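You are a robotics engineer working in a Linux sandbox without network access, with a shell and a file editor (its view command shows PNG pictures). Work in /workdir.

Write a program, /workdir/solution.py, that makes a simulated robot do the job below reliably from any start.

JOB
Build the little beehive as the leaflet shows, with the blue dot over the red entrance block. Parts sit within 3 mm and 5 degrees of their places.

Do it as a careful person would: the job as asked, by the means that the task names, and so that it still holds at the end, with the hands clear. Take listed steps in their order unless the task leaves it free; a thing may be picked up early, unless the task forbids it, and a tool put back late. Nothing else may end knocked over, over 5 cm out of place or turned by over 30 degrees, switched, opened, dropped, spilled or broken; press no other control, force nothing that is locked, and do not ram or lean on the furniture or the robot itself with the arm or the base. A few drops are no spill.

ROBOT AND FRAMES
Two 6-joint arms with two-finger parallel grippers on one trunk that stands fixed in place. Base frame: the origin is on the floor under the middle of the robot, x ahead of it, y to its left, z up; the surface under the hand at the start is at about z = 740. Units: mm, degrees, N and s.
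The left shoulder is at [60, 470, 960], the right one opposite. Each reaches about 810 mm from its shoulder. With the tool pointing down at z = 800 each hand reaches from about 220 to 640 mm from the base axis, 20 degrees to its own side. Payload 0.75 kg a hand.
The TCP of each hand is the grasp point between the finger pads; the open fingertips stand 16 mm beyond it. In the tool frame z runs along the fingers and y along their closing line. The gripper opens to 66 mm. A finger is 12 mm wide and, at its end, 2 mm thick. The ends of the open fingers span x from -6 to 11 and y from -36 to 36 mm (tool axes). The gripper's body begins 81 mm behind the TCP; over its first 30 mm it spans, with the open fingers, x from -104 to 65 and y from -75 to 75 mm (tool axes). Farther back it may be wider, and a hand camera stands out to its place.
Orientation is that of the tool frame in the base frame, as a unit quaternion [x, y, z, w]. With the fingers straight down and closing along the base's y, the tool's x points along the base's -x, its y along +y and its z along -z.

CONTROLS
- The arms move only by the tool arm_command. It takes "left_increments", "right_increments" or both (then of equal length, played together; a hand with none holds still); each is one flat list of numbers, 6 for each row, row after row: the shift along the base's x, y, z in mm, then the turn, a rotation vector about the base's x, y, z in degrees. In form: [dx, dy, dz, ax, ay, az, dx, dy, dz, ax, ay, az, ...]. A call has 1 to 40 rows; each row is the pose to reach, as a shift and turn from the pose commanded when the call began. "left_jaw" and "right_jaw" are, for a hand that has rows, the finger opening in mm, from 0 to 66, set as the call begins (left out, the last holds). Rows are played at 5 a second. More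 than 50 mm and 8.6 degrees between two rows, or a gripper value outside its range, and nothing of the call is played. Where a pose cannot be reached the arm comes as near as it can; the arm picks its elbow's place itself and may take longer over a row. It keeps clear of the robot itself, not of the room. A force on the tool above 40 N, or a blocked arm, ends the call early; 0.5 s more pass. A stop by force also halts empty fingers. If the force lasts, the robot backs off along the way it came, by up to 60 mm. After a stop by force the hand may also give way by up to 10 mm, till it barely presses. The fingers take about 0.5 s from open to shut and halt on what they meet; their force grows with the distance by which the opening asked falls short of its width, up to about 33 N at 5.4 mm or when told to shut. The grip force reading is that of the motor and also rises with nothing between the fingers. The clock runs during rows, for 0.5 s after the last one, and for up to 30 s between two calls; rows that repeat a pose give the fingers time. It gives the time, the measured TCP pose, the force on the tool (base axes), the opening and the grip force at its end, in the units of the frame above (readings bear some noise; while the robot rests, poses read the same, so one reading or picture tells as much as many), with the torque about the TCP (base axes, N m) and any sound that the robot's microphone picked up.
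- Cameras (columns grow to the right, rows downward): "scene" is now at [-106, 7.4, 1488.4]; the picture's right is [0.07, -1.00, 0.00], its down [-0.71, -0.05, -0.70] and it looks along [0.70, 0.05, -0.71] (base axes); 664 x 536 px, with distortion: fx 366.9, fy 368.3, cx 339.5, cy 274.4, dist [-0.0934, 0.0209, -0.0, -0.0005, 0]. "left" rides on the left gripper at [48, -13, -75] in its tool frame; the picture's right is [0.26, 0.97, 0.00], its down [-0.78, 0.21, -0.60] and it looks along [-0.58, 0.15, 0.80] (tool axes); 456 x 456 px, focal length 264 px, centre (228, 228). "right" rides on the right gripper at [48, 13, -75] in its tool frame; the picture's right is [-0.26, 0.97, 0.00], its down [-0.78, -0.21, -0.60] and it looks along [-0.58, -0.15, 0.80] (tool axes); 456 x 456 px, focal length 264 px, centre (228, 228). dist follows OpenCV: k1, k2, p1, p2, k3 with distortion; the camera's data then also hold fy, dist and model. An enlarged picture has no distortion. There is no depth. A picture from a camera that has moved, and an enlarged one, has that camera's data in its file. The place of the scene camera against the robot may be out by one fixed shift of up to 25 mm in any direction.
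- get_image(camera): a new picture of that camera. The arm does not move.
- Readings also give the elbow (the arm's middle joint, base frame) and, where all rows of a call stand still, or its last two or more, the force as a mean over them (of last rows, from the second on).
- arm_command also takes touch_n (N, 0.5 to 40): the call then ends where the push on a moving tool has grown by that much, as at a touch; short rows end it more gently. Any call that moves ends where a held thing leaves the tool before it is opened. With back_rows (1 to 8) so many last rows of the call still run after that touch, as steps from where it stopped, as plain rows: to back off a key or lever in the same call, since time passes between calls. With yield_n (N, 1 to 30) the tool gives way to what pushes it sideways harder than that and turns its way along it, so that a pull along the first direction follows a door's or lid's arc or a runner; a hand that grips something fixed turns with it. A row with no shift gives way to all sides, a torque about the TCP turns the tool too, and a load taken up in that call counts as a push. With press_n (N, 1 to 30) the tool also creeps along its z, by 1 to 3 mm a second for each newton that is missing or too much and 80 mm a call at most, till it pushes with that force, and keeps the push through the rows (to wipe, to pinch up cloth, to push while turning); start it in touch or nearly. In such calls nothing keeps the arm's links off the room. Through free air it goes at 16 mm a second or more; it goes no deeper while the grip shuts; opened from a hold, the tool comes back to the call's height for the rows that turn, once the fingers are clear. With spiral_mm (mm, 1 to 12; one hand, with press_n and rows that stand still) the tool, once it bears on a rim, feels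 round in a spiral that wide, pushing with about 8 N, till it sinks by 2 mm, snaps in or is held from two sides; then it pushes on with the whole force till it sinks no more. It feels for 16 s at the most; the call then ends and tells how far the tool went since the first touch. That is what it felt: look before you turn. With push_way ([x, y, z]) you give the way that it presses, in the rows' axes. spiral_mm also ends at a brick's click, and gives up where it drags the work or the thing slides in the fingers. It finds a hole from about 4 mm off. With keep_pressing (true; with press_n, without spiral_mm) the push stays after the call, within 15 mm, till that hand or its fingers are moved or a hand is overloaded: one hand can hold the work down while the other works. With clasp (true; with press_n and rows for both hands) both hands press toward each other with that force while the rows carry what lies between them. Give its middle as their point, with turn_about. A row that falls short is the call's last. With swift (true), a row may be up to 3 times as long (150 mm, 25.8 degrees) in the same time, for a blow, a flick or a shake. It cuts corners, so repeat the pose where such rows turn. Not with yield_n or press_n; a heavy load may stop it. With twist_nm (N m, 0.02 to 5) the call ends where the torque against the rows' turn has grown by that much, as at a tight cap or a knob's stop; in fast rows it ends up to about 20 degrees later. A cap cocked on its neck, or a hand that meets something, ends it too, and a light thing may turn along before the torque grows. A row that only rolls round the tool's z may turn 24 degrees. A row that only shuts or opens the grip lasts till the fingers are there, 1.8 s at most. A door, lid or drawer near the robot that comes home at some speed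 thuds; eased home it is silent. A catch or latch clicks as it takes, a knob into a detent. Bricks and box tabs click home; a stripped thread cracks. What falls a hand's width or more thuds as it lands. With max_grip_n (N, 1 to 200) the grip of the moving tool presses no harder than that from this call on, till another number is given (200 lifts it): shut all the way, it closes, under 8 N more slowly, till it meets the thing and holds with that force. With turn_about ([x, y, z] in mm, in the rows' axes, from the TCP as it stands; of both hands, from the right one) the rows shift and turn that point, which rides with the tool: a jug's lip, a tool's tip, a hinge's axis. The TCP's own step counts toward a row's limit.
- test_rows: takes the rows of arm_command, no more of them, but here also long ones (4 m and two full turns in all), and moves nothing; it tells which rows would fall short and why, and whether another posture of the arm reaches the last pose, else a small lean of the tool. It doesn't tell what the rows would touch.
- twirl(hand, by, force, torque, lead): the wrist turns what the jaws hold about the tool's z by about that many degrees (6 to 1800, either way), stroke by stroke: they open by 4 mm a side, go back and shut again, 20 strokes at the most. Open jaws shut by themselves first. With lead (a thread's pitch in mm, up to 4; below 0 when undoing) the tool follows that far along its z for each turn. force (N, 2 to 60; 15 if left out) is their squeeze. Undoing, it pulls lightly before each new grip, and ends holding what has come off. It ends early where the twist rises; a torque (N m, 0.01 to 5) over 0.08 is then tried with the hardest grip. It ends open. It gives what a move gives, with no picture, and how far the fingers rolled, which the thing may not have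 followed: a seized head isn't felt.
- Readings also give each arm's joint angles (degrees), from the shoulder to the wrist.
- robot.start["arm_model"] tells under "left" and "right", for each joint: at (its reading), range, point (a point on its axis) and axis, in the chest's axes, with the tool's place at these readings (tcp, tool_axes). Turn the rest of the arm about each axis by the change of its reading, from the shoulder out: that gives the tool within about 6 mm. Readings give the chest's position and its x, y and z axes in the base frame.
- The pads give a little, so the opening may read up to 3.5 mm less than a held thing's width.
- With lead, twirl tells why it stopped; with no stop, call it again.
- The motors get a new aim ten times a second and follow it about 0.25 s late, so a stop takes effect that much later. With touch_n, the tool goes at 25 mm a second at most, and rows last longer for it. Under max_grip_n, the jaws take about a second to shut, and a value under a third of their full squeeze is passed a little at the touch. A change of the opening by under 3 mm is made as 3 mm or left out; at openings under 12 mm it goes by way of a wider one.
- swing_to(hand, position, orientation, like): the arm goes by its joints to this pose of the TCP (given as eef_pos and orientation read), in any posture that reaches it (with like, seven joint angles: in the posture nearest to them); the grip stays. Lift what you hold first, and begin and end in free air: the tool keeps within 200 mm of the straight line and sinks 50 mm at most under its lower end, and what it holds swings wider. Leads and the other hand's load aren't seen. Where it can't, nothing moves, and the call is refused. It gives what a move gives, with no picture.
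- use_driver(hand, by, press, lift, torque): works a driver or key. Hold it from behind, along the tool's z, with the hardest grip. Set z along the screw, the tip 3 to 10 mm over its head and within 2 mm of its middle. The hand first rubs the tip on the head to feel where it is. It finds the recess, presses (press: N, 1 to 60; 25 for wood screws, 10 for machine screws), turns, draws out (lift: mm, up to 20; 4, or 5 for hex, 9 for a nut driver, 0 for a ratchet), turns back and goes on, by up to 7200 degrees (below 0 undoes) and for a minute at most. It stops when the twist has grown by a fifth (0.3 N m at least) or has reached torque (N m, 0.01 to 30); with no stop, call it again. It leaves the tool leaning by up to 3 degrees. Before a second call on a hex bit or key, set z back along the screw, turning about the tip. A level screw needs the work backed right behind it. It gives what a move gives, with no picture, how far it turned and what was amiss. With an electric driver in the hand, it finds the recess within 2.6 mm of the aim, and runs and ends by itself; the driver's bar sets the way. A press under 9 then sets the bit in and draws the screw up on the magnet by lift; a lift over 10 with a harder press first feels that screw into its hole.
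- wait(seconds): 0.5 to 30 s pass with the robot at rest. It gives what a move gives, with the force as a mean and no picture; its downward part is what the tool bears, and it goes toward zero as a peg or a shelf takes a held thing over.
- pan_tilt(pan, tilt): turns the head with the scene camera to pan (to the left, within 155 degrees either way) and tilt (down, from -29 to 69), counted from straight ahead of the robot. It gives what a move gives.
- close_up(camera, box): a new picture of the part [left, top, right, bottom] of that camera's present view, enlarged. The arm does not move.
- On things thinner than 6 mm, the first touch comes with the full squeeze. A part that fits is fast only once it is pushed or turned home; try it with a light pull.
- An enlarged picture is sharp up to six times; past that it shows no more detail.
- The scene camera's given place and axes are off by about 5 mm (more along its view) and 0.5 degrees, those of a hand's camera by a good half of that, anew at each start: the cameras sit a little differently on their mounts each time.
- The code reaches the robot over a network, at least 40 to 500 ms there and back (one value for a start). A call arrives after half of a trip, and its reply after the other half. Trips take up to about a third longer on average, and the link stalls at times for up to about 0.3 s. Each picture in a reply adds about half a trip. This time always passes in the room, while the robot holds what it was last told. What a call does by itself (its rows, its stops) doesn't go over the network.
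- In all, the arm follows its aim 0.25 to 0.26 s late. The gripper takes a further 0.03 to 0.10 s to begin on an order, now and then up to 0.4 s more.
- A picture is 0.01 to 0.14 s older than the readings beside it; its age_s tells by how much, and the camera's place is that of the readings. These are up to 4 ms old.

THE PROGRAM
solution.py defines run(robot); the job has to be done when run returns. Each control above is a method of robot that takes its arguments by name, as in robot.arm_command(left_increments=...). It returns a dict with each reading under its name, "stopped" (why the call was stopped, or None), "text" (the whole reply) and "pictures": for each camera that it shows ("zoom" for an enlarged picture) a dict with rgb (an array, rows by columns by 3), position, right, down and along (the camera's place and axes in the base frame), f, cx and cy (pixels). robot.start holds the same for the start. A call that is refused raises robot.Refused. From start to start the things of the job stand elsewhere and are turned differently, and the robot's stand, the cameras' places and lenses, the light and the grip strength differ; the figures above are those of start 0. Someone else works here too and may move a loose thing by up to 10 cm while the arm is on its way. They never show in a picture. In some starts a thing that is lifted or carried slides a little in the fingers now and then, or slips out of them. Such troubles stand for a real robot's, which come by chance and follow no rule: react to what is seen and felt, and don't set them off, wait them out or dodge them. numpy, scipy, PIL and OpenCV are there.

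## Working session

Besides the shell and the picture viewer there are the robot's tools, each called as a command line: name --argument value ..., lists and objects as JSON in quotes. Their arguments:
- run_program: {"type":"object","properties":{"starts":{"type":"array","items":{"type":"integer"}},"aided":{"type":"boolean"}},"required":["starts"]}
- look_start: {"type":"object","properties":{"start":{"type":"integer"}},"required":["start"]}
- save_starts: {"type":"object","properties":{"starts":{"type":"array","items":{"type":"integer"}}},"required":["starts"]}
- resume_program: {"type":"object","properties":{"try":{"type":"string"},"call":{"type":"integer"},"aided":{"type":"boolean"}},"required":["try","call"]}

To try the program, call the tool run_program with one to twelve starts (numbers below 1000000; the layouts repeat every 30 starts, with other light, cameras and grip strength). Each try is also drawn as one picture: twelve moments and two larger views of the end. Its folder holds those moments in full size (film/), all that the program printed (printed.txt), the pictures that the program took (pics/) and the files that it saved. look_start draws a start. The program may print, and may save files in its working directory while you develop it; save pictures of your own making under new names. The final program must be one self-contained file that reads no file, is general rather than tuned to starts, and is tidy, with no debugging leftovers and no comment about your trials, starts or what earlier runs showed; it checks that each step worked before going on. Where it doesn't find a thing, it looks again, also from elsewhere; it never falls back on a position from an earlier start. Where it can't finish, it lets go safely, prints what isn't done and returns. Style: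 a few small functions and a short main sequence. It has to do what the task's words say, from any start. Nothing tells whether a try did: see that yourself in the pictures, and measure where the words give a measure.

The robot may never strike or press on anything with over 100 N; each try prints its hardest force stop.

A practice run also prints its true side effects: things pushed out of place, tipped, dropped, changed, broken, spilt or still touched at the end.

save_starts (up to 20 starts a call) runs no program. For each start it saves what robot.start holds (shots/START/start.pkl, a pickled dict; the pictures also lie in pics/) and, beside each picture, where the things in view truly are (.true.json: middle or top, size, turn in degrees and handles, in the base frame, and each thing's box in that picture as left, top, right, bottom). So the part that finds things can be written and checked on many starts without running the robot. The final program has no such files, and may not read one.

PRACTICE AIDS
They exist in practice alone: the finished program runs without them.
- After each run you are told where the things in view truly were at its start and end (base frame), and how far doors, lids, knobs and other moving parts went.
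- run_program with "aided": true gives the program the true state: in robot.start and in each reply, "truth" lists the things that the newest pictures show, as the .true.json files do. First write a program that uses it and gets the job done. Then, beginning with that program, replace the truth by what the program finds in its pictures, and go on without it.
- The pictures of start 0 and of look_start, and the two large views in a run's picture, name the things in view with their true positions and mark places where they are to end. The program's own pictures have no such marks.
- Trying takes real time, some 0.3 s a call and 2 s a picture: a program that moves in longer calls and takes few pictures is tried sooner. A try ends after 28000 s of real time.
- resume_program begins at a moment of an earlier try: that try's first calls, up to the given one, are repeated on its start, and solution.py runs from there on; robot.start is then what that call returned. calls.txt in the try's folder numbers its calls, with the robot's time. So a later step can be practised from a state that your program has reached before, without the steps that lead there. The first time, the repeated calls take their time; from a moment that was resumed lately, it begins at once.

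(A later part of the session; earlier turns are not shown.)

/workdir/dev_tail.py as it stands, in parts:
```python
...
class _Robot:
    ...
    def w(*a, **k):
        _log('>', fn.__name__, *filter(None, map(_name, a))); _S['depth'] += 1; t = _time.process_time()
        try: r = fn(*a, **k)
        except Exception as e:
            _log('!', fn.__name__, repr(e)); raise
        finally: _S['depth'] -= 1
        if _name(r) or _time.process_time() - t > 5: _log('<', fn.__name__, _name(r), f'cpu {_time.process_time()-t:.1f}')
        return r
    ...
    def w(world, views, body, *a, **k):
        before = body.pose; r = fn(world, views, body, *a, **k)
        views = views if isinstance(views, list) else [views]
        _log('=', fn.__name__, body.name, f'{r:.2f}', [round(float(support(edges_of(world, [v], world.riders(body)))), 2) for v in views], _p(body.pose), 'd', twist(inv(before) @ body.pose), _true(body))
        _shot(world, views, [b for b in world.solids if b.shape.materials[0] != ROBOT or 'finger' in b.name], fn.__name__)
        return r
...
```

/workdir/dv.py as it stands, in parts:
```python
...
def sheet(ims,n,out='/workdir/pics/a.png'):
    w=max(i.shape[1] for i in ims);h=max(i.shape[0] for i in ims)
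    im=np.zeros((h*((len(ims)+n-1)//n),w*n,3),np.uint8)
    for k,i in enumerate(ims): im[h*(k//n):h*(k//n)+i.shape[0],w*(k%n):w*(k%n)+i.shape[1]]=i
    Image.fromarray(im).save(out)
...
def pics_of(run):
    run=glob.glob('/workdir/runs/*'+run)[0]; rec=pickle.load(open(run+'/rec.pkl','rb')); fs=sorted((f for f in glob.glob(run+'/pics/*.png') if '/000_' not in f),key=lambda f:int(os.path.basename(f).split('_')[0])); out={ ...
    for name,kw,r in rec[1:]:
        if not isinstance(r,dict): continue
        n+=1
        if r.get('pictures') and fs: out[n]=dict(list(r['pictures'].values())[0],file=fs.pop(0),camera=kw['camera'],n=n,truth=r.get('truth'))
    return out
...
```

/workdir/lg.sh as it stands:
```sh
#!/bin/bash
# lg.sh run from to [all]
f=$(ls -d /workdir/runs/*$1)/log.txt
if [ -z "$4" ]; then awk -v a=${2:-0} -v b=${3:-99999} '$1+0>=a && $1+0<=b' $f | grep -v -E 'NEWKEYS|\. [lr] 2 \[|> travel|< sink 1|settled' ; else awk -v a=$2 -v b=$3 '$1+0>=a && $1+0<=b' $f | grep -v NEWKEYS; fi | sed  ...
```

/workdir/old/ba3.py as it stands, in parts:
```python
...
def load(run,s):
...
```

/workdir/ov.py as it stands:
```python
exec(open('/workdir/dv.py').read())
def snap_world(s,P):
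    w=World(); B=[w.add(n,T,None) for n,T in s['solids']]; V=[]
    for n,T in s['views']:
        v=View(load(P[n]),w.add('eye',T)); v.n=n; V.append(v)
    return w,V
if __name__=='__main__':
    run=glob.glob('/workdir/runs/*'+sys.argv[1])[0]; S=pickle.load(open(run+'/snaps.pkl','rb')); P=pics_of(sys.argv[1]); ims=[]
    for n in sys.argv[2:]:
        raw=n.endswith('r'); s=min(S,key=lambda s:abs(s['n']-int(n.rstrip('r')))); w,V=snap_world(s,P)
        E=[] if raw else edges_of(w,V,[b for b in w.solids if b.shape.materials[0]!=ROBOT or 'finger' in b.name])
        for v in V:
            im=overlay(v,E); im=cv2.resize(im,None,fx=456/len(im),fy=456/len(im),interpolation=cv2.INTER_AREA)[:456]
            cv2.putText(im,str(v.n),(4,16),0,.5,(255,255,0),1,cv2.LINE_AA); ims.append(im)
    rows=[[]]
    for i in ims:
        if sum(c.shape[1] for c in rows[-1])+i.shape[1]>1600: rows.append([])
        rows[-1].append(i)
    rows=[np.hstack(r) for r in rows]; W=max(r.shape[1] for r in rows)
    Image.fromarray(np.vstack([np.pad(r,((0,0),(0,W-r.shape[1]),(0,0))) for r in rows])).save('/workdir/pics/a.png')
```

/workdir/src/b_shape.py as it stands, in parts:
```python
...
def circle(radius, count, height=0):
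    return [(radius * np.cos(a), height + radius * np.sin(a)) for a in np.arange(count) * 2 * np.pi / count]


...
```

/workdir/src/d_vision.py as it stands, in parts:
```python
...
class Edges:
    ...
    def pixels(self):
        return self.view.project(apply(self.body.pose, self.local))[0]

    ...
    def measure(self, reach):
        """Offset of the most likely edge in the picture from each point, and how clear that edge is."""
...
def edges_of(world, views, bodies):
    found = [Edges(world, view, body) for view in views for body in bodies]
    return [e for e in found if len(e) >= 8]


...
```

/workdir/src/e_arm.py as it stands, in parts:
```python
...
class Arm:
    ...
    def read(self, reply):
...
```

View /workdir/start0/pics/000_scene.png

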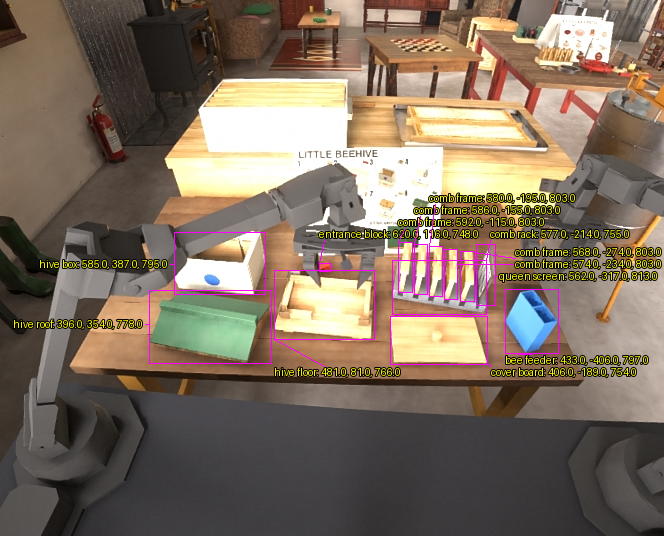

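```bash
cd /workdir && for d in runs/012_*; do echo $d $(ls $d/pics 2>/dev/null | wc -l) $(ls $d); done; ./lg.sh 012_start18 405 470 | cut -c1-220 | head -80
```

```text
runs/012_start0 428 calls.txt film film.png log.txt pics plays.pkl printed.txt rec.pkl snaps.pkl solution.py
runs/012_start14 218 calls.txt film film.png log.txt pics plays.pkl printed.txt rec.pkl snaps.pkl solution.py
runs/012_start15 470 calls.txt film film.png log.txt pics plays.pkl printed.txt rec.pkl snaps.pkl solution.py
runs/012_start18 370 calls.txt film film.png log.txt pics plays.pkl printed.txt rec.pkl snaps.pkl solution.py
runs/012_start2 432 calls.txt film film.png log.txt pics plays.pkl printed.txt rec.pkl snaps.pkl solution.py
runs/012_start22 118 calls.txt film film.png log.txt pics plays.pkl printed.txt rec.pkl snaps.pkl solution.py
 407 936 = track floor 0.64 [0.69, 0.58, 0.69] [400.5 99.1 740.6] [-0.1 0. -91.9] d [-0.1 -0. 0. -0. -0. -0.1] TRUE d=[-5.1 -12.4 -7.2] yaw -92.0 tilt 0 z [740.0, 792.0]
 407 936 = track frame 0.68 [0.61, 0.71, 0.56] [403.4 178.3 817.1] [0.1 0.1 87.4] d [-0. -0.2 -0.1 0.1 -0. -0.1] TRUE d=[-5.5 -13.4 -1.1] yaw 87.0 tilt 1 z [816.0, 919.0]
 412 944 . l 5 [2.1 3.3 -19.2 0.9 0.7 1.] at [391.3, 179.6, 907.4] F [-0.2, 0.9, 1.9] op 6.9 33.2 
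 413 945 . l 5 [2.1 2.4 -9.9 0.1 -0.1 0.5] at [391.7, 180.4, 897.5] F [0.7, -1.0, 4.0] op 6.9 32.7 
 414 947 . l 5 [-1.4 -1.7 -8.9 0.1 -0.1 -0.2] at [391.7, 180.3, 889.0] F [0.6, -0.8, 3.3] op 6.9 33.4 
 415 948 . l 3 [0.1 0.1 -3.4 0. -0. 0.] at [393.0, 180.4, 887.7] F [0.0, 0.1, 5.5] op 6.9 33.2 
 415 948 SINK frame True [0. 0.] from [-0.6 0.5 30.9 0. 0.1 -0.2] to [-1. -0.3 0.6 -0. 0.2 -0.2]
 415 948 > let_go left 14.00
 416 949 . l 3 [2.1 -2.9 9.3 -0.9 -0.7 -0.4] {'left_jaw': 14.0} at [392.7, 179.8, 887.6] F [2.3, -2.3, -1.3] op 13.9 0.1 
 417 952 . l 9 [-30.7 0.7 44.2 0. 0.3 -1.2] at [366.1, 180.3, 930.5] F [6.2, -6.1, -3.0] op 13.9 0.0 
 420 952 = track floor 0.67 [0.71, 0.7, 0.62] [400.3 100.2 740.7] [-0.1 -0. -91.9] d [-1.1 -0.2 0. 0. -0. 0.] TRUE d=[-4.9 -13.6 -7.2] yaw -92.0 tilt 0 z [740.0, 792.0]
 420 952 = track frame 0.76 [0.59, 0.78, 0.68] [404.1 179.5 786.4] [-0.2 -0.3 87.9] d [0.8 0.1 0. 0. -0.5 0.1] TRUE d=[-4.8 -13.2 -0.4] yaw 88.0 tilt 0 z [786.0, 888.0]
 420 952 SEATED frame True [-0.3 -0. 0.3 -0.1 -0.4 -0.1] TRUE d=[-4.8 -13.2 -0.4] yaw 88.0 tilt 0 z [786.0, 888.0]
 420 952 < fit_part cpu 26.8
 420 952 > fit_part frame
 420 952 > review
 421 952 > choose_plan frame
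 421 952 < choose_plan P(2.8 V(right 0.3 G(8,[0. 0. 97.],tilt 30,side 0)) - V(right 2.6 G(8,[0. 0. 97.],tilt 30,side 0)) [399.9 67.5 786.1] [0.1 -0. -92.]) cpu 8.1
 421 952 > pick frame V(right 0.3 G(8,[0. 0. 97.],tilt 30,side 0))
 421 952 > close_on right frame G(8,[0. 0. 97.],tilt 30,side 0) 26.00
 422 972 . r 40 [-30.7 12.6 -91.6 -13.6 -102.6 99.2] at [389.7, -115.6, 917.0] F [-6.3, -3.7, -0.8] op 65.7 0.1 
 423 980 . r 40 [53.9 28.2 -21.8 -42.4 -38.5 151.] at [444.4, -88.9, 893.2] F [-6.8, -8.9, 0.5] op 65.7 0.0 
 424 982 . r 5 [3.2 5.6 3.1 -5.2 -2.2 7.9] at [447.2, -82.4, 896.6] F [-6.8, -10.4, 0.5] op 65.7 0.1 
 425 983 . r 3 [-0. -3.6 2.7 0.2 0.1 -0.6] {'right_jaw': 26.0} at [448.4, -82.7, 896.9] F [5.2, 6.6, 1.2] op 25.8 0.0 
 427 983 = track rack 0.66 [0.67, 0.66] [468.8 -180.2 740.] [-0.2 -0.1 -98.3] d [0. -0.2 -0. -0. -0. 0.] TRUE d=[-7.8 -12.8 -0.] yaw -99.0 tilt 0 z [740.0, 770.0]
 427 983 = track frame 0.82 [0.88, 0.03] [483.8 -80.9 751.9] [0.4 0.1 -98.5] d [-0.1 0.8 -0. 0.5 0. -0.3] TRUE d=[-6.4 -13.1 0.1] yaw -99.0 tilt 0 z [752.0, 854.0]
 428 986 . r 7 [16.8 -3.6 -27.4 -0.4 -0.3 -0.4] at [460.6, -86.9, 871.7] F [-6.3, -8.5, -0.5] op 25.8 0.2 
 430 986 = track rack 0.69 [0.73, 0.67] [468.7 -180.2 740.] [-0.2 -0.1 -98.3] d [0. -0.1 -0. -0. -0. 0.] TRUE d=[-7.7 -12.8 -0.] yaw -99.0 tilt 0 z [740.0, 770.0]
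 430 986 = track frame 0.84 [0.84, 0.0] [483.6 -80.9 751.9] [0.1 0.1 -98.6] d [0.1 -0.4 0. -0.5 -0.1 0.] TRUE d=[-6.5 -13. 0.1] yaw -99.0 tilt 0 z [752.0, 854.0]
 431 989 . r 6 [10.8 -1.2 -19.3 -0.1 0.8 0.6] at [471.9, -88.5, 853.9] F [-5.7, -7.3, 1.6] op 25.8 0.0 
 433 992 . r 3 [-0.7 -1.5 3.2 0.1 -0.1 -0.] {'right_jaw': 0.0} at [471.3, -89.3, 852.2] F [-1.5, -2.6, -0.6] op 18.8 33.4 
 433 992 ! close_on Trouble('the right hand missed the frame')
 433 992 ! pick Trouble('the right hand missed the frame')
 433 992 > recover
 434 1000 . l 40 [-49.2 327.1 144. -40.3 6.8 155.4] at [314.5, 503.2, 1078.1] F [0.5, -1.4, -5.0] op 13.9 0.1 
 435 1002 . l 8 [-28. 15.9 15. -3.5 0.9 17.3] at [287.6, 518.8, 1093.4] F [1.2, -0.7, -4.5] op 13.9 0.1 
 435 1002 > let_go right 24.80
 436 1004 . r 3 [-0.1 -0.1 -0. 0. -0. 0.] {'right_jaw': 24.8} at [470.5, -90.2, 852.1] F [-3.2, -2.7, -0.6] op 24.6 0.1 
 437 1006 . r 9 [-29.2 1.5 45.8 -0.1 0.3 -0.1] at [444.6, -88.3, 892.6] F [7.5, 10.0, -2.0] op 24.6 0.0 
 438 1015 . r 40 [-135.3 -428.4 182.3 47.1 -2.7 -153.1] at [311.5, -512.8, 1090.1] F [6.0, 0.1, 2.9] op 24.6 0.0 
 439 1017 . r 5 [-23.8 -6.5 5.2 2.4 0. -9.6] at [288.8, -519.8, 1096.0] F [6.7, -1.2, 4.3] op 24.6 0.1 
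 439 1017 > review
 440 1017 > choose_plan frame
 440 1017 < choose_plan P(2.7 V(right 0.3 G(8,[0. 0. 97.],tilt 30,side 0)) - V(right 2.5 G(8,[0. 0. 97.],tilt 30,side 0)) [399.9 67.5 786.1] [0.1 -0. -92.1]) cpu 7.8
 440 1017 > pick frame V(right 0.3 G(8,[0. 0. 97.],tilt 30,side 0))
 440 1017 > close_on right frame G(8,[0. 0. 97.],tilt 30,side 0) 26.00
 441 1034 . r 40 [177.4 405.5 -182.2 -45.9 2.9 153.6] at [460.8, -119.6, 907.6] F [-7.5, -9.0, -0.4] op 24.6 0.1 
 442 1035 . r 5 [-14.2 33.7 -16.8 -3.1 -0.7 9.4] at [446.5, -86.3, 889.7] F [-6.4, -9.1, 1.5] op 24.6 0.1 
 443 1037 . r 3 [-0.1 -3.5 2.2 0.2 0.1 -0.6] {'right_jaw': 26.0} at [446.4, -86.8, 889.7] F [0.4, 1.0, -0.5] op 24.6 0.0 
 445 1037 = track rack 0.67 [0.7, 0.65] [468.7 -180.2 740.] [-0.2 -0.1 -98.2] d [0. 0. -0. -0. 0. 0.] TRUE d=[-7.8 -12.8 -0.] yaw -99.0 tilt 0 z [740.0, 770.0]
 445 1037 = track frame 0.86 [0.86, 0.0] [484.1 -81.2 751.9] [0.6 0.2 -98.5] d [0.1 0.2 0. 0.1 -0. 0.] TRUE d=[-7.5 -12.7 0.1] yaw -99.0 tilt 0 z [752.0, 854.0]
 446 1040 . r 6 [17.1 -0.8 -20.6 0.1 -1. 0.1] at [460.5, -87.8, 871.0] F [-7.1, -8.7, 1.6] op 24.6 0.0 
 448 1040 = track rack 0.69 [0.72, 0.66] [468.7 -180.2 740.] [-0.2 -0.1 -98.2] d [0. -0. 0. -0. -0. -0.] TRUE d=[-7.7 -12.8 -0.] yaw -99.0 tilt 0 z [740.0, 770.0]
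 448 1040 = track frame 0.83 [0.83, 0.0] [484. -81.3 752.] [0.6 0.2 -98.5] d [0. -0. 0. 0. -0. -0.] TRUE d=[-7.4 -12.6 -0.] yaw -99.0 tilt 0 z [752.0, 854.0]
 449 1043 . r 6 [10.8 -0.8 -18.4 -0.1 -0.3 0.2] at [470.8, -88.9, 852.6] F [-6.4, -9.1, 1.9] op 24.6 0.1 
 450 1044 . r 3 [-3.2 -0. 2.7 -0.1 0.2 0.3] {'right_jaw': 0.0} at [471.8, -89.2, 852.6] F [0.8, 0.6, -0.2] op 18.8 32.7 
 450 1044 ! close_on Trouble('the right hand missed the frame')
 450 1044 ! pick Trouble('the right hand missed the frame')
 450 1044 > recover
 450 1044 > let_go right 24.80
 451 1045 . r 3 [1. -0.3 0. 0. -0.3 -0.1] {'right_jaw': 24.8} at [471.4, -90.1, 852.5] F [-1.8, -2.2, -0.9] op 24.6 0.2 
 452 1047 . r 8 [-29.4 1.4 45.2 -0.1 0.2 -0.1] at [445.3, -88.3, 892.3] F [7.1, 10.0, -2.3] op 24.6 0.1 
 453 1056 . r 40 [-135.7 -429.6 181.7 48.7 -3. -152.9] at [311.7, -513.3, 1088.9] F [6.3, -0.4, 3.6] op 24.6 0.1 
 454 1058 . r 5 [-23.9 -6.3 5.3 2.5 0. -9.6] at [287.7, -519.5, 1094.8] F [5.9, -0.5, 3.6] op 24.6 0.1 
 454 1058 > review
 455 1058 > choose_plan frame
 455 1058 < choose_plan P(2.7 V(right 0.3 G(8,[0. 0. 97.],tilt 30,side 0)) - V(right 2.5 G(8,[0. 0. 97.],tilt 30,side 0)) [399.9 67.5 786.2] [0.1 -0. -92.1]) cpu 8.0
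 455 1058 > pick frame V(right 0.3 G(8,[0. 0. 97.],tilt 30,side 0))
 455 1058 > close_on right frame G(8,[0. 0. 97.],tilt 30,side 0) 26.00
 456 1075 . r 40 [177.6 406.6 -181.6 -47. 3.8 154.1] at [460.2, -119.8, 906.5] F [-7.1, -8.2, 0.3] op 24.6 0.0 
 457 1077 . r 5 [-14.4 33.8 -16.8 -3.2 -0.7 9.4] at [446.2, -84.2, 889.9] F [-6.0, -8.7, -0.3] op 24.6 0.1 
 458 1078 . r 3 [-0.1 -3.3 2. 0.2 0.1 -0.6] {'right_jaw': 26.0} at [446.4, -84.1, 890.1] F [0.6, 0.0, -0.1] op 24.6 0.0 
 460 1078 = track rack 0.67 [0.7, 0.66] [468.7 -180.2 740.] [-0.3 -0.1 -98.2] d [0. 0. -0. -0. -0. 0.] TRUE d=[-7.8 -12.8 0.] yaw -99.0 tilt 0 z [740.0, 770.0]
 460 1078 = track frame 0.85 [0.85, 0.0] [484.1 -81.5 751.9] [0.7 0.1 -98.4] d [0.1 0. -0. 0. -0. 0.1] TRUE d=[-7.5 -12.4 0.1] yaw -99.0 tilt 0 z [752.0, 854.0]
 461 1081 . r 6 [17.4 -2.8 -20.7 0.4 -0.1 -0.] at [460.7, -87.9, 871.8] F [-5.1, -5.8, 1.5] op 24.6 0.1 
 463 1081 = track rack 0.69 [0.73, 0.66] [468.6 -180.2 740.] [-0.3 -0.1 -98.2] d [0. -0.1 0. -0. -0. -0.] TRUE d=[-7.7 -12.8 0.] yaw -99.0 tilt 0 z [740.0, 770.0]
 463 1081 = track frame 0.83 [0.83, 0.0] [484. -81.6 752.2] [0.7 0.1 -98.4] d [0. -0. 0.1 0. -0. 0.] TRUE d=[-7.4 -12.4 -0.2] yaw -99.0 tilt 0 z [752.0, 854.0]
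 464 1084 . r 6 [10.6 -1. -18.8 0.1 0.1 -0.3] at [471.7, -90.7, 852.7] F [-7.0, -8.2, 1.4] op 24.6 0.0 
 467 1087 . r 3 [-0.8 -3.8 -3.1 -0.3 0.5 -0.4] {'right_jaw': 0.0} at [470.8, -89.2, 853.5] F [-1.7, -0.4, 0.3] op 18.8 33.0 
 467 1087 ! close_on Trouble('the right hand missed the frame')
```

```bash
cd /workdir && python ov.py 012_start18 430 448 && grep -E 'errors' runs/012_start*/log.txt | cut -c1-260
```

```text
runs/012_start0/log.txt: 545  1411 left errors [ 0.7  0.1  0.2 -1.5 -0.7 -0.5] base [ 8.3  6.4  1.  -0.  -0.1  0. ] sag [0.15, -0.06, -0.46, -0.17, -0.19, 0.27] fric [0.3, 0.69, 0.42, 0.12, 0.07, 0.22]
runs/012_start0/log.txt: 545  1411 right errors [-1.1 -0.  -0.5  3.9  0.9  0.2] base [14.3  2.6 -0.8  0.2  0.3  0. ] sag [0.25, -0.28, -0.4, -0.08, -0.2, 0.06] fric [0.25, 0.68, 0.49, 0.12, 0.13, 0.3]
runs/012_start14/log.txt: 251   532 left errors [ 0.7  0.3 -0.3 -1.5  3.6  2. ] base [23.7  5.4 -0.3  0.1 -0.2 -0. ] sag [0.38, 0.03, -0.81, -0.31, 0.18, 1.03] fric [0.28, 0.67, 0.52, 0.13, 0.12, 0.22]
runs/012_start14/log.txt: 251   532 right errors [ 0.5 -0.1  0.5 -1.4  0.9 -1. ] base [20.5  5.   1.4 -0.1 -0.1  0. ] sag [0.39, 0.07, -1.08, -0.21, 0.52, 0.46] fric [0.34, 0.58, 0.39, 0.17, 0.09, 0.35]
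runs/012_start15/log.txt: 625  1437 left errors [ 1.1 -0.  -0.1 -2.2 -1.7  2.3] base [ 1.4  6.7  0.7 -0.1  0.1 -0. ] sag [0.2, -0.3, -0.68, -0.37, 0.03, 0.05] fric [0.32, 0.48, 0.46, 0.16, 0.03, 0.34]
runs/012_start15/log.txt: 625  1437 right errors [ 0.5 -0.3 -0.  -0.4 -2.3  1.7] base [ 5.4  5.2  0.4 -0.   0.4  0. ] sag [-0.47, -0.53, -0.91, 0.25, 0.64, -0.89] fric [0.24, 0.63, 0.38, 0.24, 0.18, 0.39]
runs/012_start18/log.txt: 515  1214 left errors [-1.7  0.2 -0.2  5.9 -1.  -0.4] base [-0.8  7.7 -0.1  0.2 -0.1 -0. ] sag [0.11, -0.28, -0.53, 0.13, -0.17, 0.23] fric [0.35, 0.62, 0.41, 0.08, 0.09, 0.28]
runs/012_start18/log.txt: 515  1214 right errors [-0.5  0.3 -0.1  2.3 -1.  -2.9] base [ 4.4  6.9  7.1  0.  -0.2  0. ] sag [0.05, -1.24, -0.54, -0.07, 0.12, 0.17] fric [0.23, 0.58, 0.42, 0.17, 0.2, 0.28]
runs/012_start2/log.txt: 566  1479 left errors [-1.   0.2 -0.2  3.4 -0.5  3.2] base [ 8.3 -4.7  0.3  0.4 -0.1 -0. ] sag [0.07, -0.16, -0.74, -0.04, 0.05, -0.29] fric [0.25, 0.59, 0.4, 0.07, 0.23, 0.21]
runs/012_start2/log.txt: 566  1479 right errors [ 0.4  0.2 -0.3 -1.7  2.2 -2.7] base [15.6  0.8  0.4 -0.1 -0.   0. ] sag [0.04, -0.05, -0.65, -0.01, -0.01, 0.03] fric [0.29, 0.61, 0.38, 0.14, 0.09, 0.26]
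runs/012_start22/log.txt: 151   303 left errors [ 0.1 -0.   0.1  2.7  1.4  1.7] base [ 8.4  7.2  1.5  0.2  0.1 -0. ] sag [0.17, 0.19, -0.73, -0.06, 0.06, 0.41] fric [0.35, 0.82, 0.44, 0.11, 0.18, 0.19]
runs/012_start22/log.txt: 151   303 right errors [ 0.9  0.2 -0.1 -0.5  0.6 -0.6] base [17.1  9.   2.   0.   0.2 -0. ] sag [0.05, -0.12, -0.4, 0.08, -0.07, 0.21] fric [0.29, 0.57, 0.31, 0.12, 0.07, 0.32]
```

View /workdir/pics/a.png

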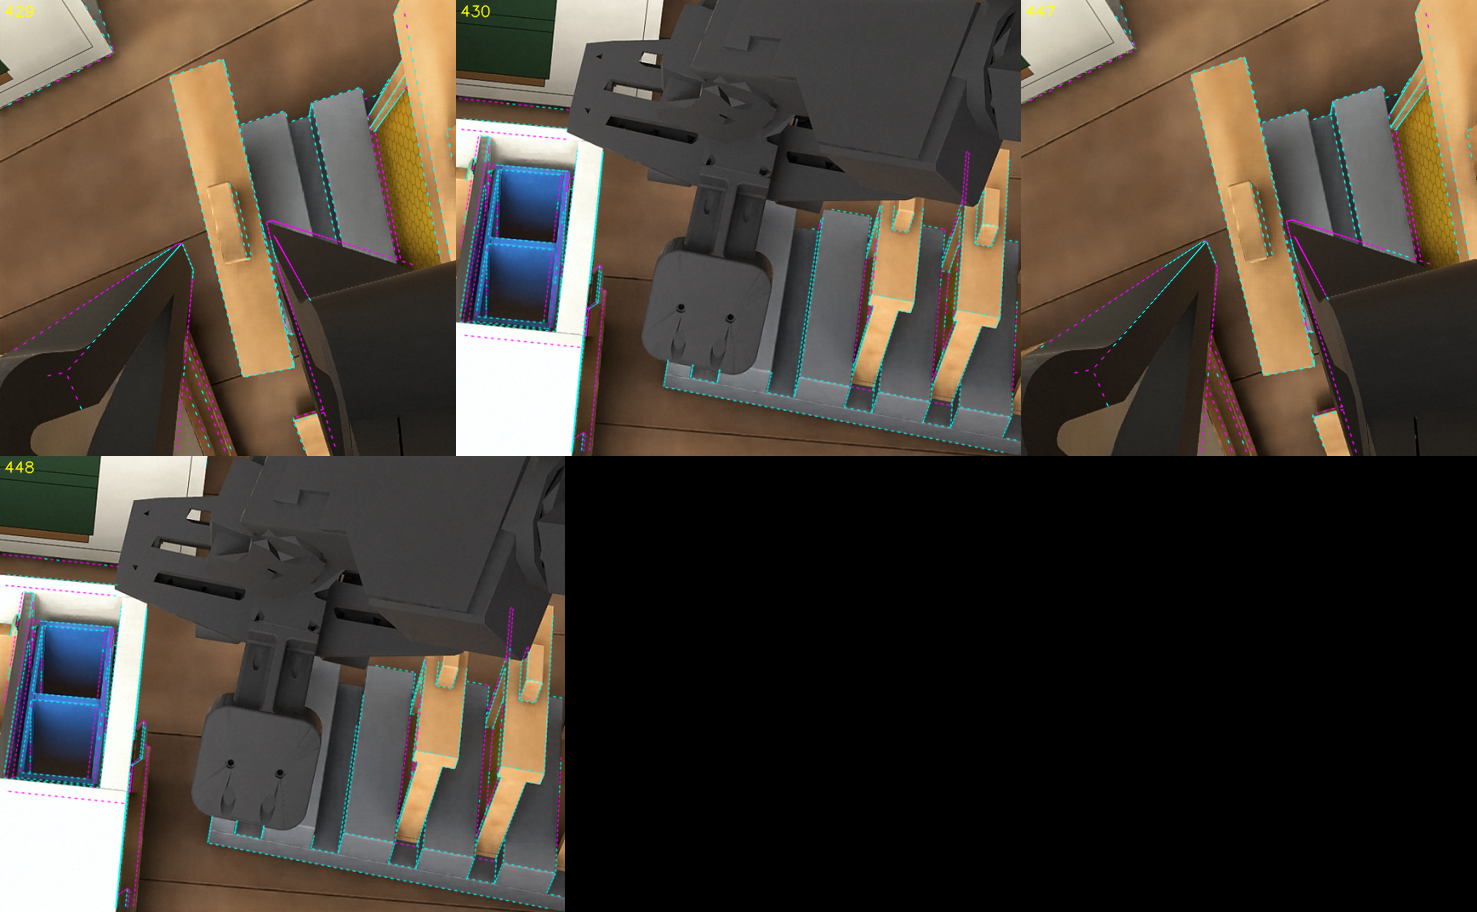

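```bash
cd /workdir && for s in 0 2 14 15 18 22; do echo $s $(grep -E '= fit' runs/012_start$s/log.txt | awk '{print $1":"$5":"$6}'); done; python ov.py 012_start18 $(grep -E '= fit 2' runs/012_start18/log.txt | awk '{print $1}' | uniq | tail -4)
```

```text
0 15:2:0.67 15:13:0.67 17:2:0.74 17:13:0.64 20:2:0.56 20:13:0.63 22:2:0.64 22:13:0.61 25:2:0.62 25:13:0.57 27:2:0.82 27:13:0.64 30:2:0.58 30:13:0.67 32:2:0.62 32:13:0.66
2 15:2:0.77 15:13:0.65 17:2:0.75 17:13:0.65 20:2:0.81 20:13:0.62 22:2:0.78 22:13:0.64 25:2:0.76 25:13:0.71 27:2:0.78 27:13:0.69 30:2:0.75 30:13:0.73 32:2:0.78 32:13:0.70
14 15:2:0.79 15:13:0.69 17:2:0.75 17:13:0.70 20:2:0.84 20:13:0.66 22:2:0.81 22:13:0.71 25:2:0.82 25:13:0.72 27:2:0.71 27:13:0.65 30:2:0.80 30:13:0.69 32:2:0.80 32:13:0.67
15 15:2:0.42 15:2:0.42 15:2:0.42 15:2:0.41 15:13:0.59 17:2:0.74 17:13:0.68 20:2:0.72 20:13:0.60 22:2:0.71 22:13:0.64 25:2:0.79 25:13:0.68 27:2:0.82 27:13:0.67 30:2:0.81 30:13:0.74 32:2:0.88 32:13:0.69
18 15:2:0.70 15:13:0.63 17:2:0.68 17:13:0.66 20:2:0.68 20:13:0.59 22:2:0.62 22:13:0.63 25:2:0.51 25:13:0.69 27:2:0.57 27:13:0.64 30:2:0.44 30:2:0.44 30:2:0.44 30:2:0.44 30:13:0.62 32:2:0.53 32:13:0.64
22 15:2:0.67 15:13:0.59 17:2:0.74 17:13:0.56 20:2:0.72 20:13:0.53 22:2:0.77 22:13:0.58 25:2:0.58 25:13:0.69 27:2:0.75 27:13:0.65 30:2:0.67 30:13:0.66 32:2:0.74 32:13:0.67
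```

View /workdir/pics/a.png

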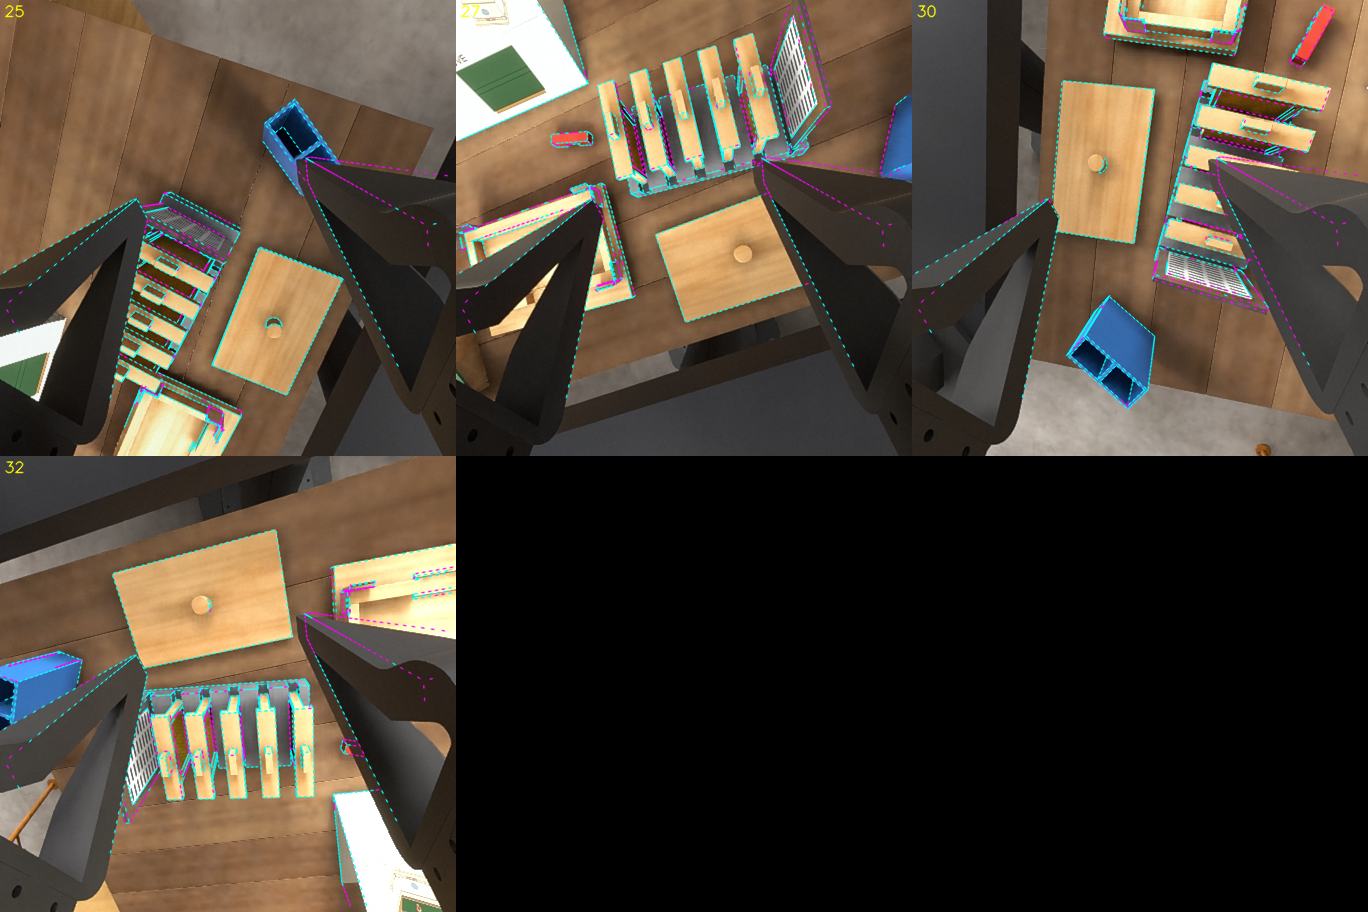

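```bash
cd /workdir; for s in 0 2 14 15 18; do echo $s $(grep -E '= track screen' runs/012_start$s/log.txt | awk '{print $1":"$5}'); done; for s in 0 2 15; do echo $s $(grep -E '= track roof' runs/012_start$s/log.txt | awk '{print $1":"$5}'); done; ls old
```

```text
0 101:screen 104:screen 112:screen 117:screen 121:screen 131:screen 136:screen 150:screen 160:screen
2 112:screen 115:screen 125:screen 129:screen 132:screen 143:screen 148:screen 169:screen
14 131:screen 134:screen 144:screen 148:screen 151:screen 162:screen 166:screen 185:screen
15 151:screen 155:screen 169:screen 173:screen 177:screen 187:screen 192:screen 215:screen
18 134:screen 137:screen 147:screen 151:screen 154:screen 168:screen 173:screen 181:screen 195:screen 204:screen 227:screen 235:screen 247:screen 257:screen 266:screen 289:screen 294:screen 306:screen 312:screen
0 514:roof 517:roof 527:roof 533:roof 542:roof
2 539:roof 542:roof 550:roof 554:roof 562:roof
15 579:roof 583:roof 597:roof 600:roof 610:roof 615:roof 622:roof
an1.py
armfit.py
ba.py
ba2.py
ba3.py
ba_f.py
dev.py
exp1.py
kin1.py
kin2.py
plat.py
src
t1.py
tri.py
```

```bash
cd /workdir && python ov.py 012_start2 125r 129r 143r 148r
```

```text
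(no output)
```

View /workdir/pics/a.png

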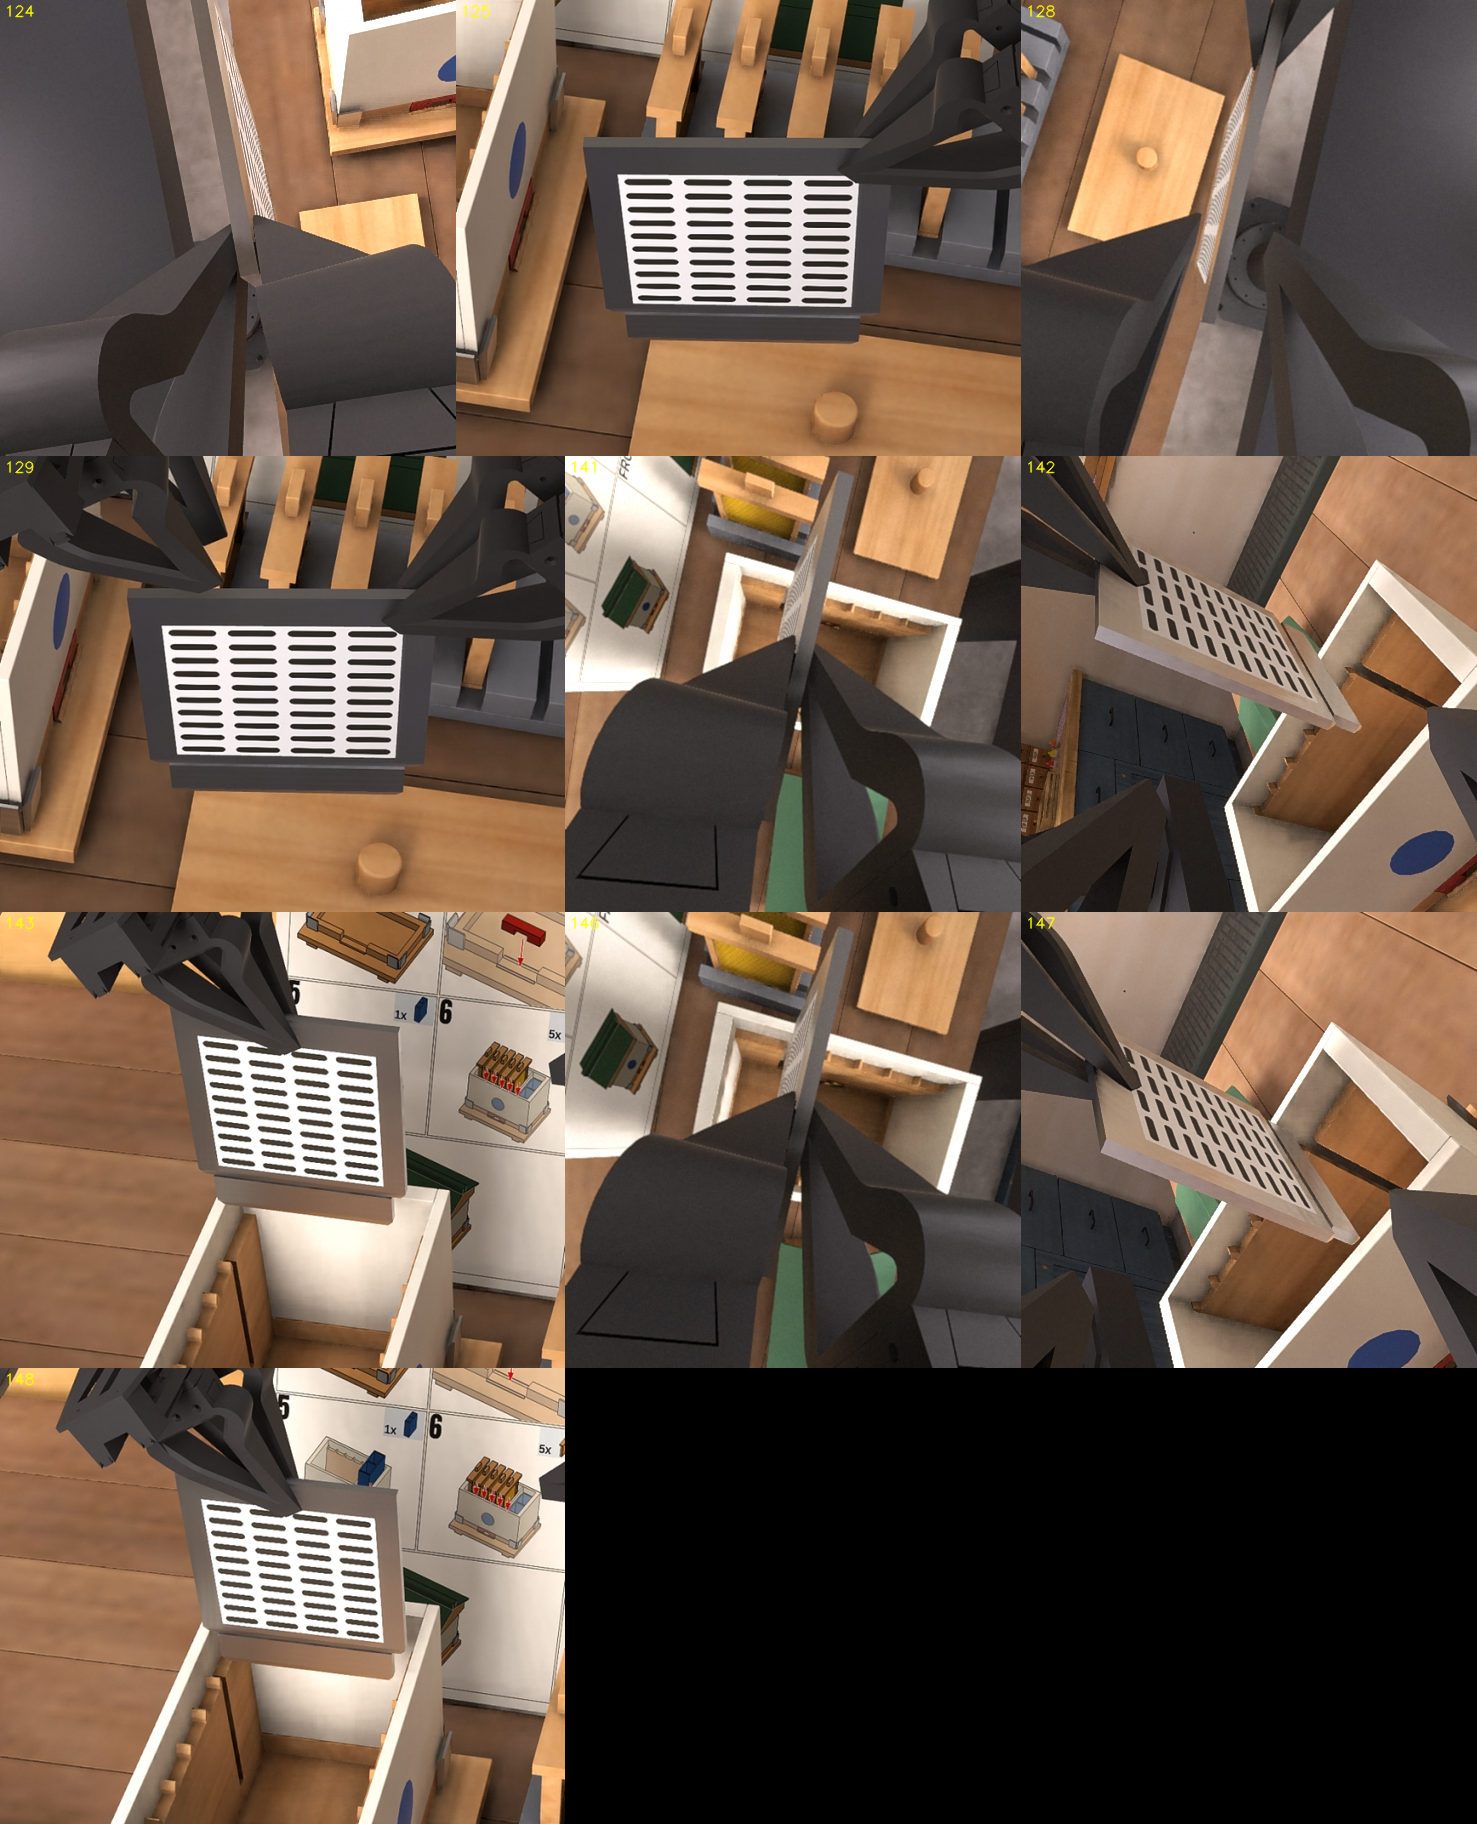

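```bash
cd /workdir && cat > big.py <<'E'
# big.py run:picture[:body] ... -> pics/a.png, enlarged crop round the body with thin model edges
import sys; A=sys.argv[1:]; __name__='x'; exec(open('/workdir/ov.py').read())
ims=[]
for a in A:
    r,n,name=a.split(':'); n=int(n); run=glob.glob('/workdir/runs/*'+r)[0]; S=pickle.load(open(run+'/snaps.pkl','rb')); P=pics_of(r)
    s=[s for s in S if n in [v[0] for v in s['views']]][-1]; w,V=snap_world(s,P); v=[v for v in V if v.n==n][0]
    B=[b for b in w.solids if b.name==name]; E=edges_of(w,[v],B)
    px=np.vstack([e.pixels() for e in E]); lo=np.maximum(px.min(0)-25,0).astype(int); hi=np.minimum(px.max(0)+25,v.size).astype(int); k=780/(hi-lo).max()
    im=cv2.resize(v.rgb[lo[1]:hi[1],lo[0]:hi[0]],None,fx=k,fy=k,interpolation=cv2.INTER_CUBIC)
    for e in E:
        off,clear=e.measure(3); sup=clear*np.exp(-.5*(off/np.hypot(.9,.45*e.scale))**2)
        for p,s_ in zip((e.pixels()-lo+.5)*k-.5,sup): cv2.circle(im,tuple((p*16).astype(int).tolist()),20,(0,255,255) if s_>.4 else (255,0,255),-1,cv2.LINE_AA,4)
    ims.append(im)
sheet(ims,2)
E
python big.py 012_start2:125:screen 012_start2:142:screen 012_start2:143:screen 012_start18:173:screen; cat old/ba3.py | head -80
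```

```text
exec(open('dev.py').read())
SH={k:Shape(v) for k,v in models(D).items()}
CAMS=pickle.load(open('ba_cams.pkl','rb'))
def load(run,s):
    out=[]; cams=dict(CAMS[run,s]); mount={}
    for n,c,p,r,z in logviews(f'runs/{run}_start{s}/log.pkl'):
        B=true_bodies(s,SH)
        if c=='scene':
            if not z or n>12: continue
            cam=Body('cam',None,campose(p)); v=View(p,cam); free={cam:(8,8,8,.5,.5,.5)}; an={cam:cam.local}; F=[]; cam.local=cams[n]
        else:
            h,cam,F=make_hand(SH,c,campose(p)@inv(MOUNT[c]),r[c+'_opening']); v=View(p,cam)
            if n==0:
                an={cam:cam.local}; fr={cam:(2,2,3.5,.2,.2,.2)}; search([v],F[:2],F,fr); refine([v],F[:2],F,fr,an); mount[c]=cam.local; continue
            if (run=='006' and 16<n<55) or (run=='007' and n>40): continue
            cam.local=mount[c]; free={h:(10,10,10,3.5,3.5,3.5)}; an={h:h.local}; h.local=cams[n]
        out.append(dict(n=n,c=c,v=v,F=F,free=free,an=an,B=B,z=z,run=run,s=s))
    return out
def groups_for(names,runs):
    G=[];I=[]
    for k in CAMS:
        if k[0] not in runs: continue
        for d in load(*k):
            T=[b for b in d['B'] if b.name in names and len(Edges(d['v'],b,d['B']+d['F']))>25]
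            if not T: continue
            O=[b for b in d['B'] if b not in T and b.name in ('floor','box','board','feeder') and len(Edges(d['v'],b,d['B']+d['F']))>25]
            for b in T+O:
                d['free'][b]=(.4,.4,.1,0,0,.35) if b.name not in ('frame','screen') else (.5,.5,.3,0,.7,.4); d['an'][b]=b.local
            G.append(([d['v']],T+O,d['B']+d['F'],d['free'],d['an'])); I.append(d)
    return G,I
def show(G,I,items,out):
    ims=[]
    for g,d in zip(G,I):
        if (d['run'],d['s'],d['n']) in items:
            for b in g[2]: b.shape=SHN[b.name]
            E,_=refine(*g); ims.append(overlay(d['v'],E,2)[:912,:912])
    sheet(ims,2,out)
JOBS=dict(
 floor=(['floor'],['006'],'px pyb pyf pz0 pz1 rz rw rwx gapx railz rail0 rail1 rail2 rail3 gx gy gt gl gz gf gtop',[('006',2,57),('006',2,67),('006',5,5),('006',12,64)]),
 box=(['box'],['006'],'wall ew ly lz g0 g1 t0 tp tw tz1 tz2 dotz dotr',[('006',2,70),('006',2,74),('006',5,74),('006',5,80)]),
 roof=(['roof'],['006'],'ridge eave skz gab rt rx ry skx sky peak',[('006',2,84),('006',5,87),('006',5,7),('006',12,7)]),
 rack=(['rack','frame','screen'],['007'],'fb fbody fy tabx taby tabz fs pw p0 p1 slot sslot rb',[('007',2,11),('007',2,15),('007',12,22),('007',12,5)]),
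 rest=(['feeder','board','block'],['006','007'],'dw dd cz0 cz kr bn bz',[('007',2,25),('007',2,35),('007',12,37),('006',12,11)]))
if __name__=='__main__':
  for j in sys.argv[1:]:
    names,runs,keys,items=JOBS[j]
    G,I=groups_for(names,runs); print(j,len(G))
    D=adjust(D,keys.split(),G,6,(8,7,6,5,4,3))
    SHN={k:Shape(v) for k,v in models(D).items()}
    show(G,I,items,f'pics/{j}.png')
```

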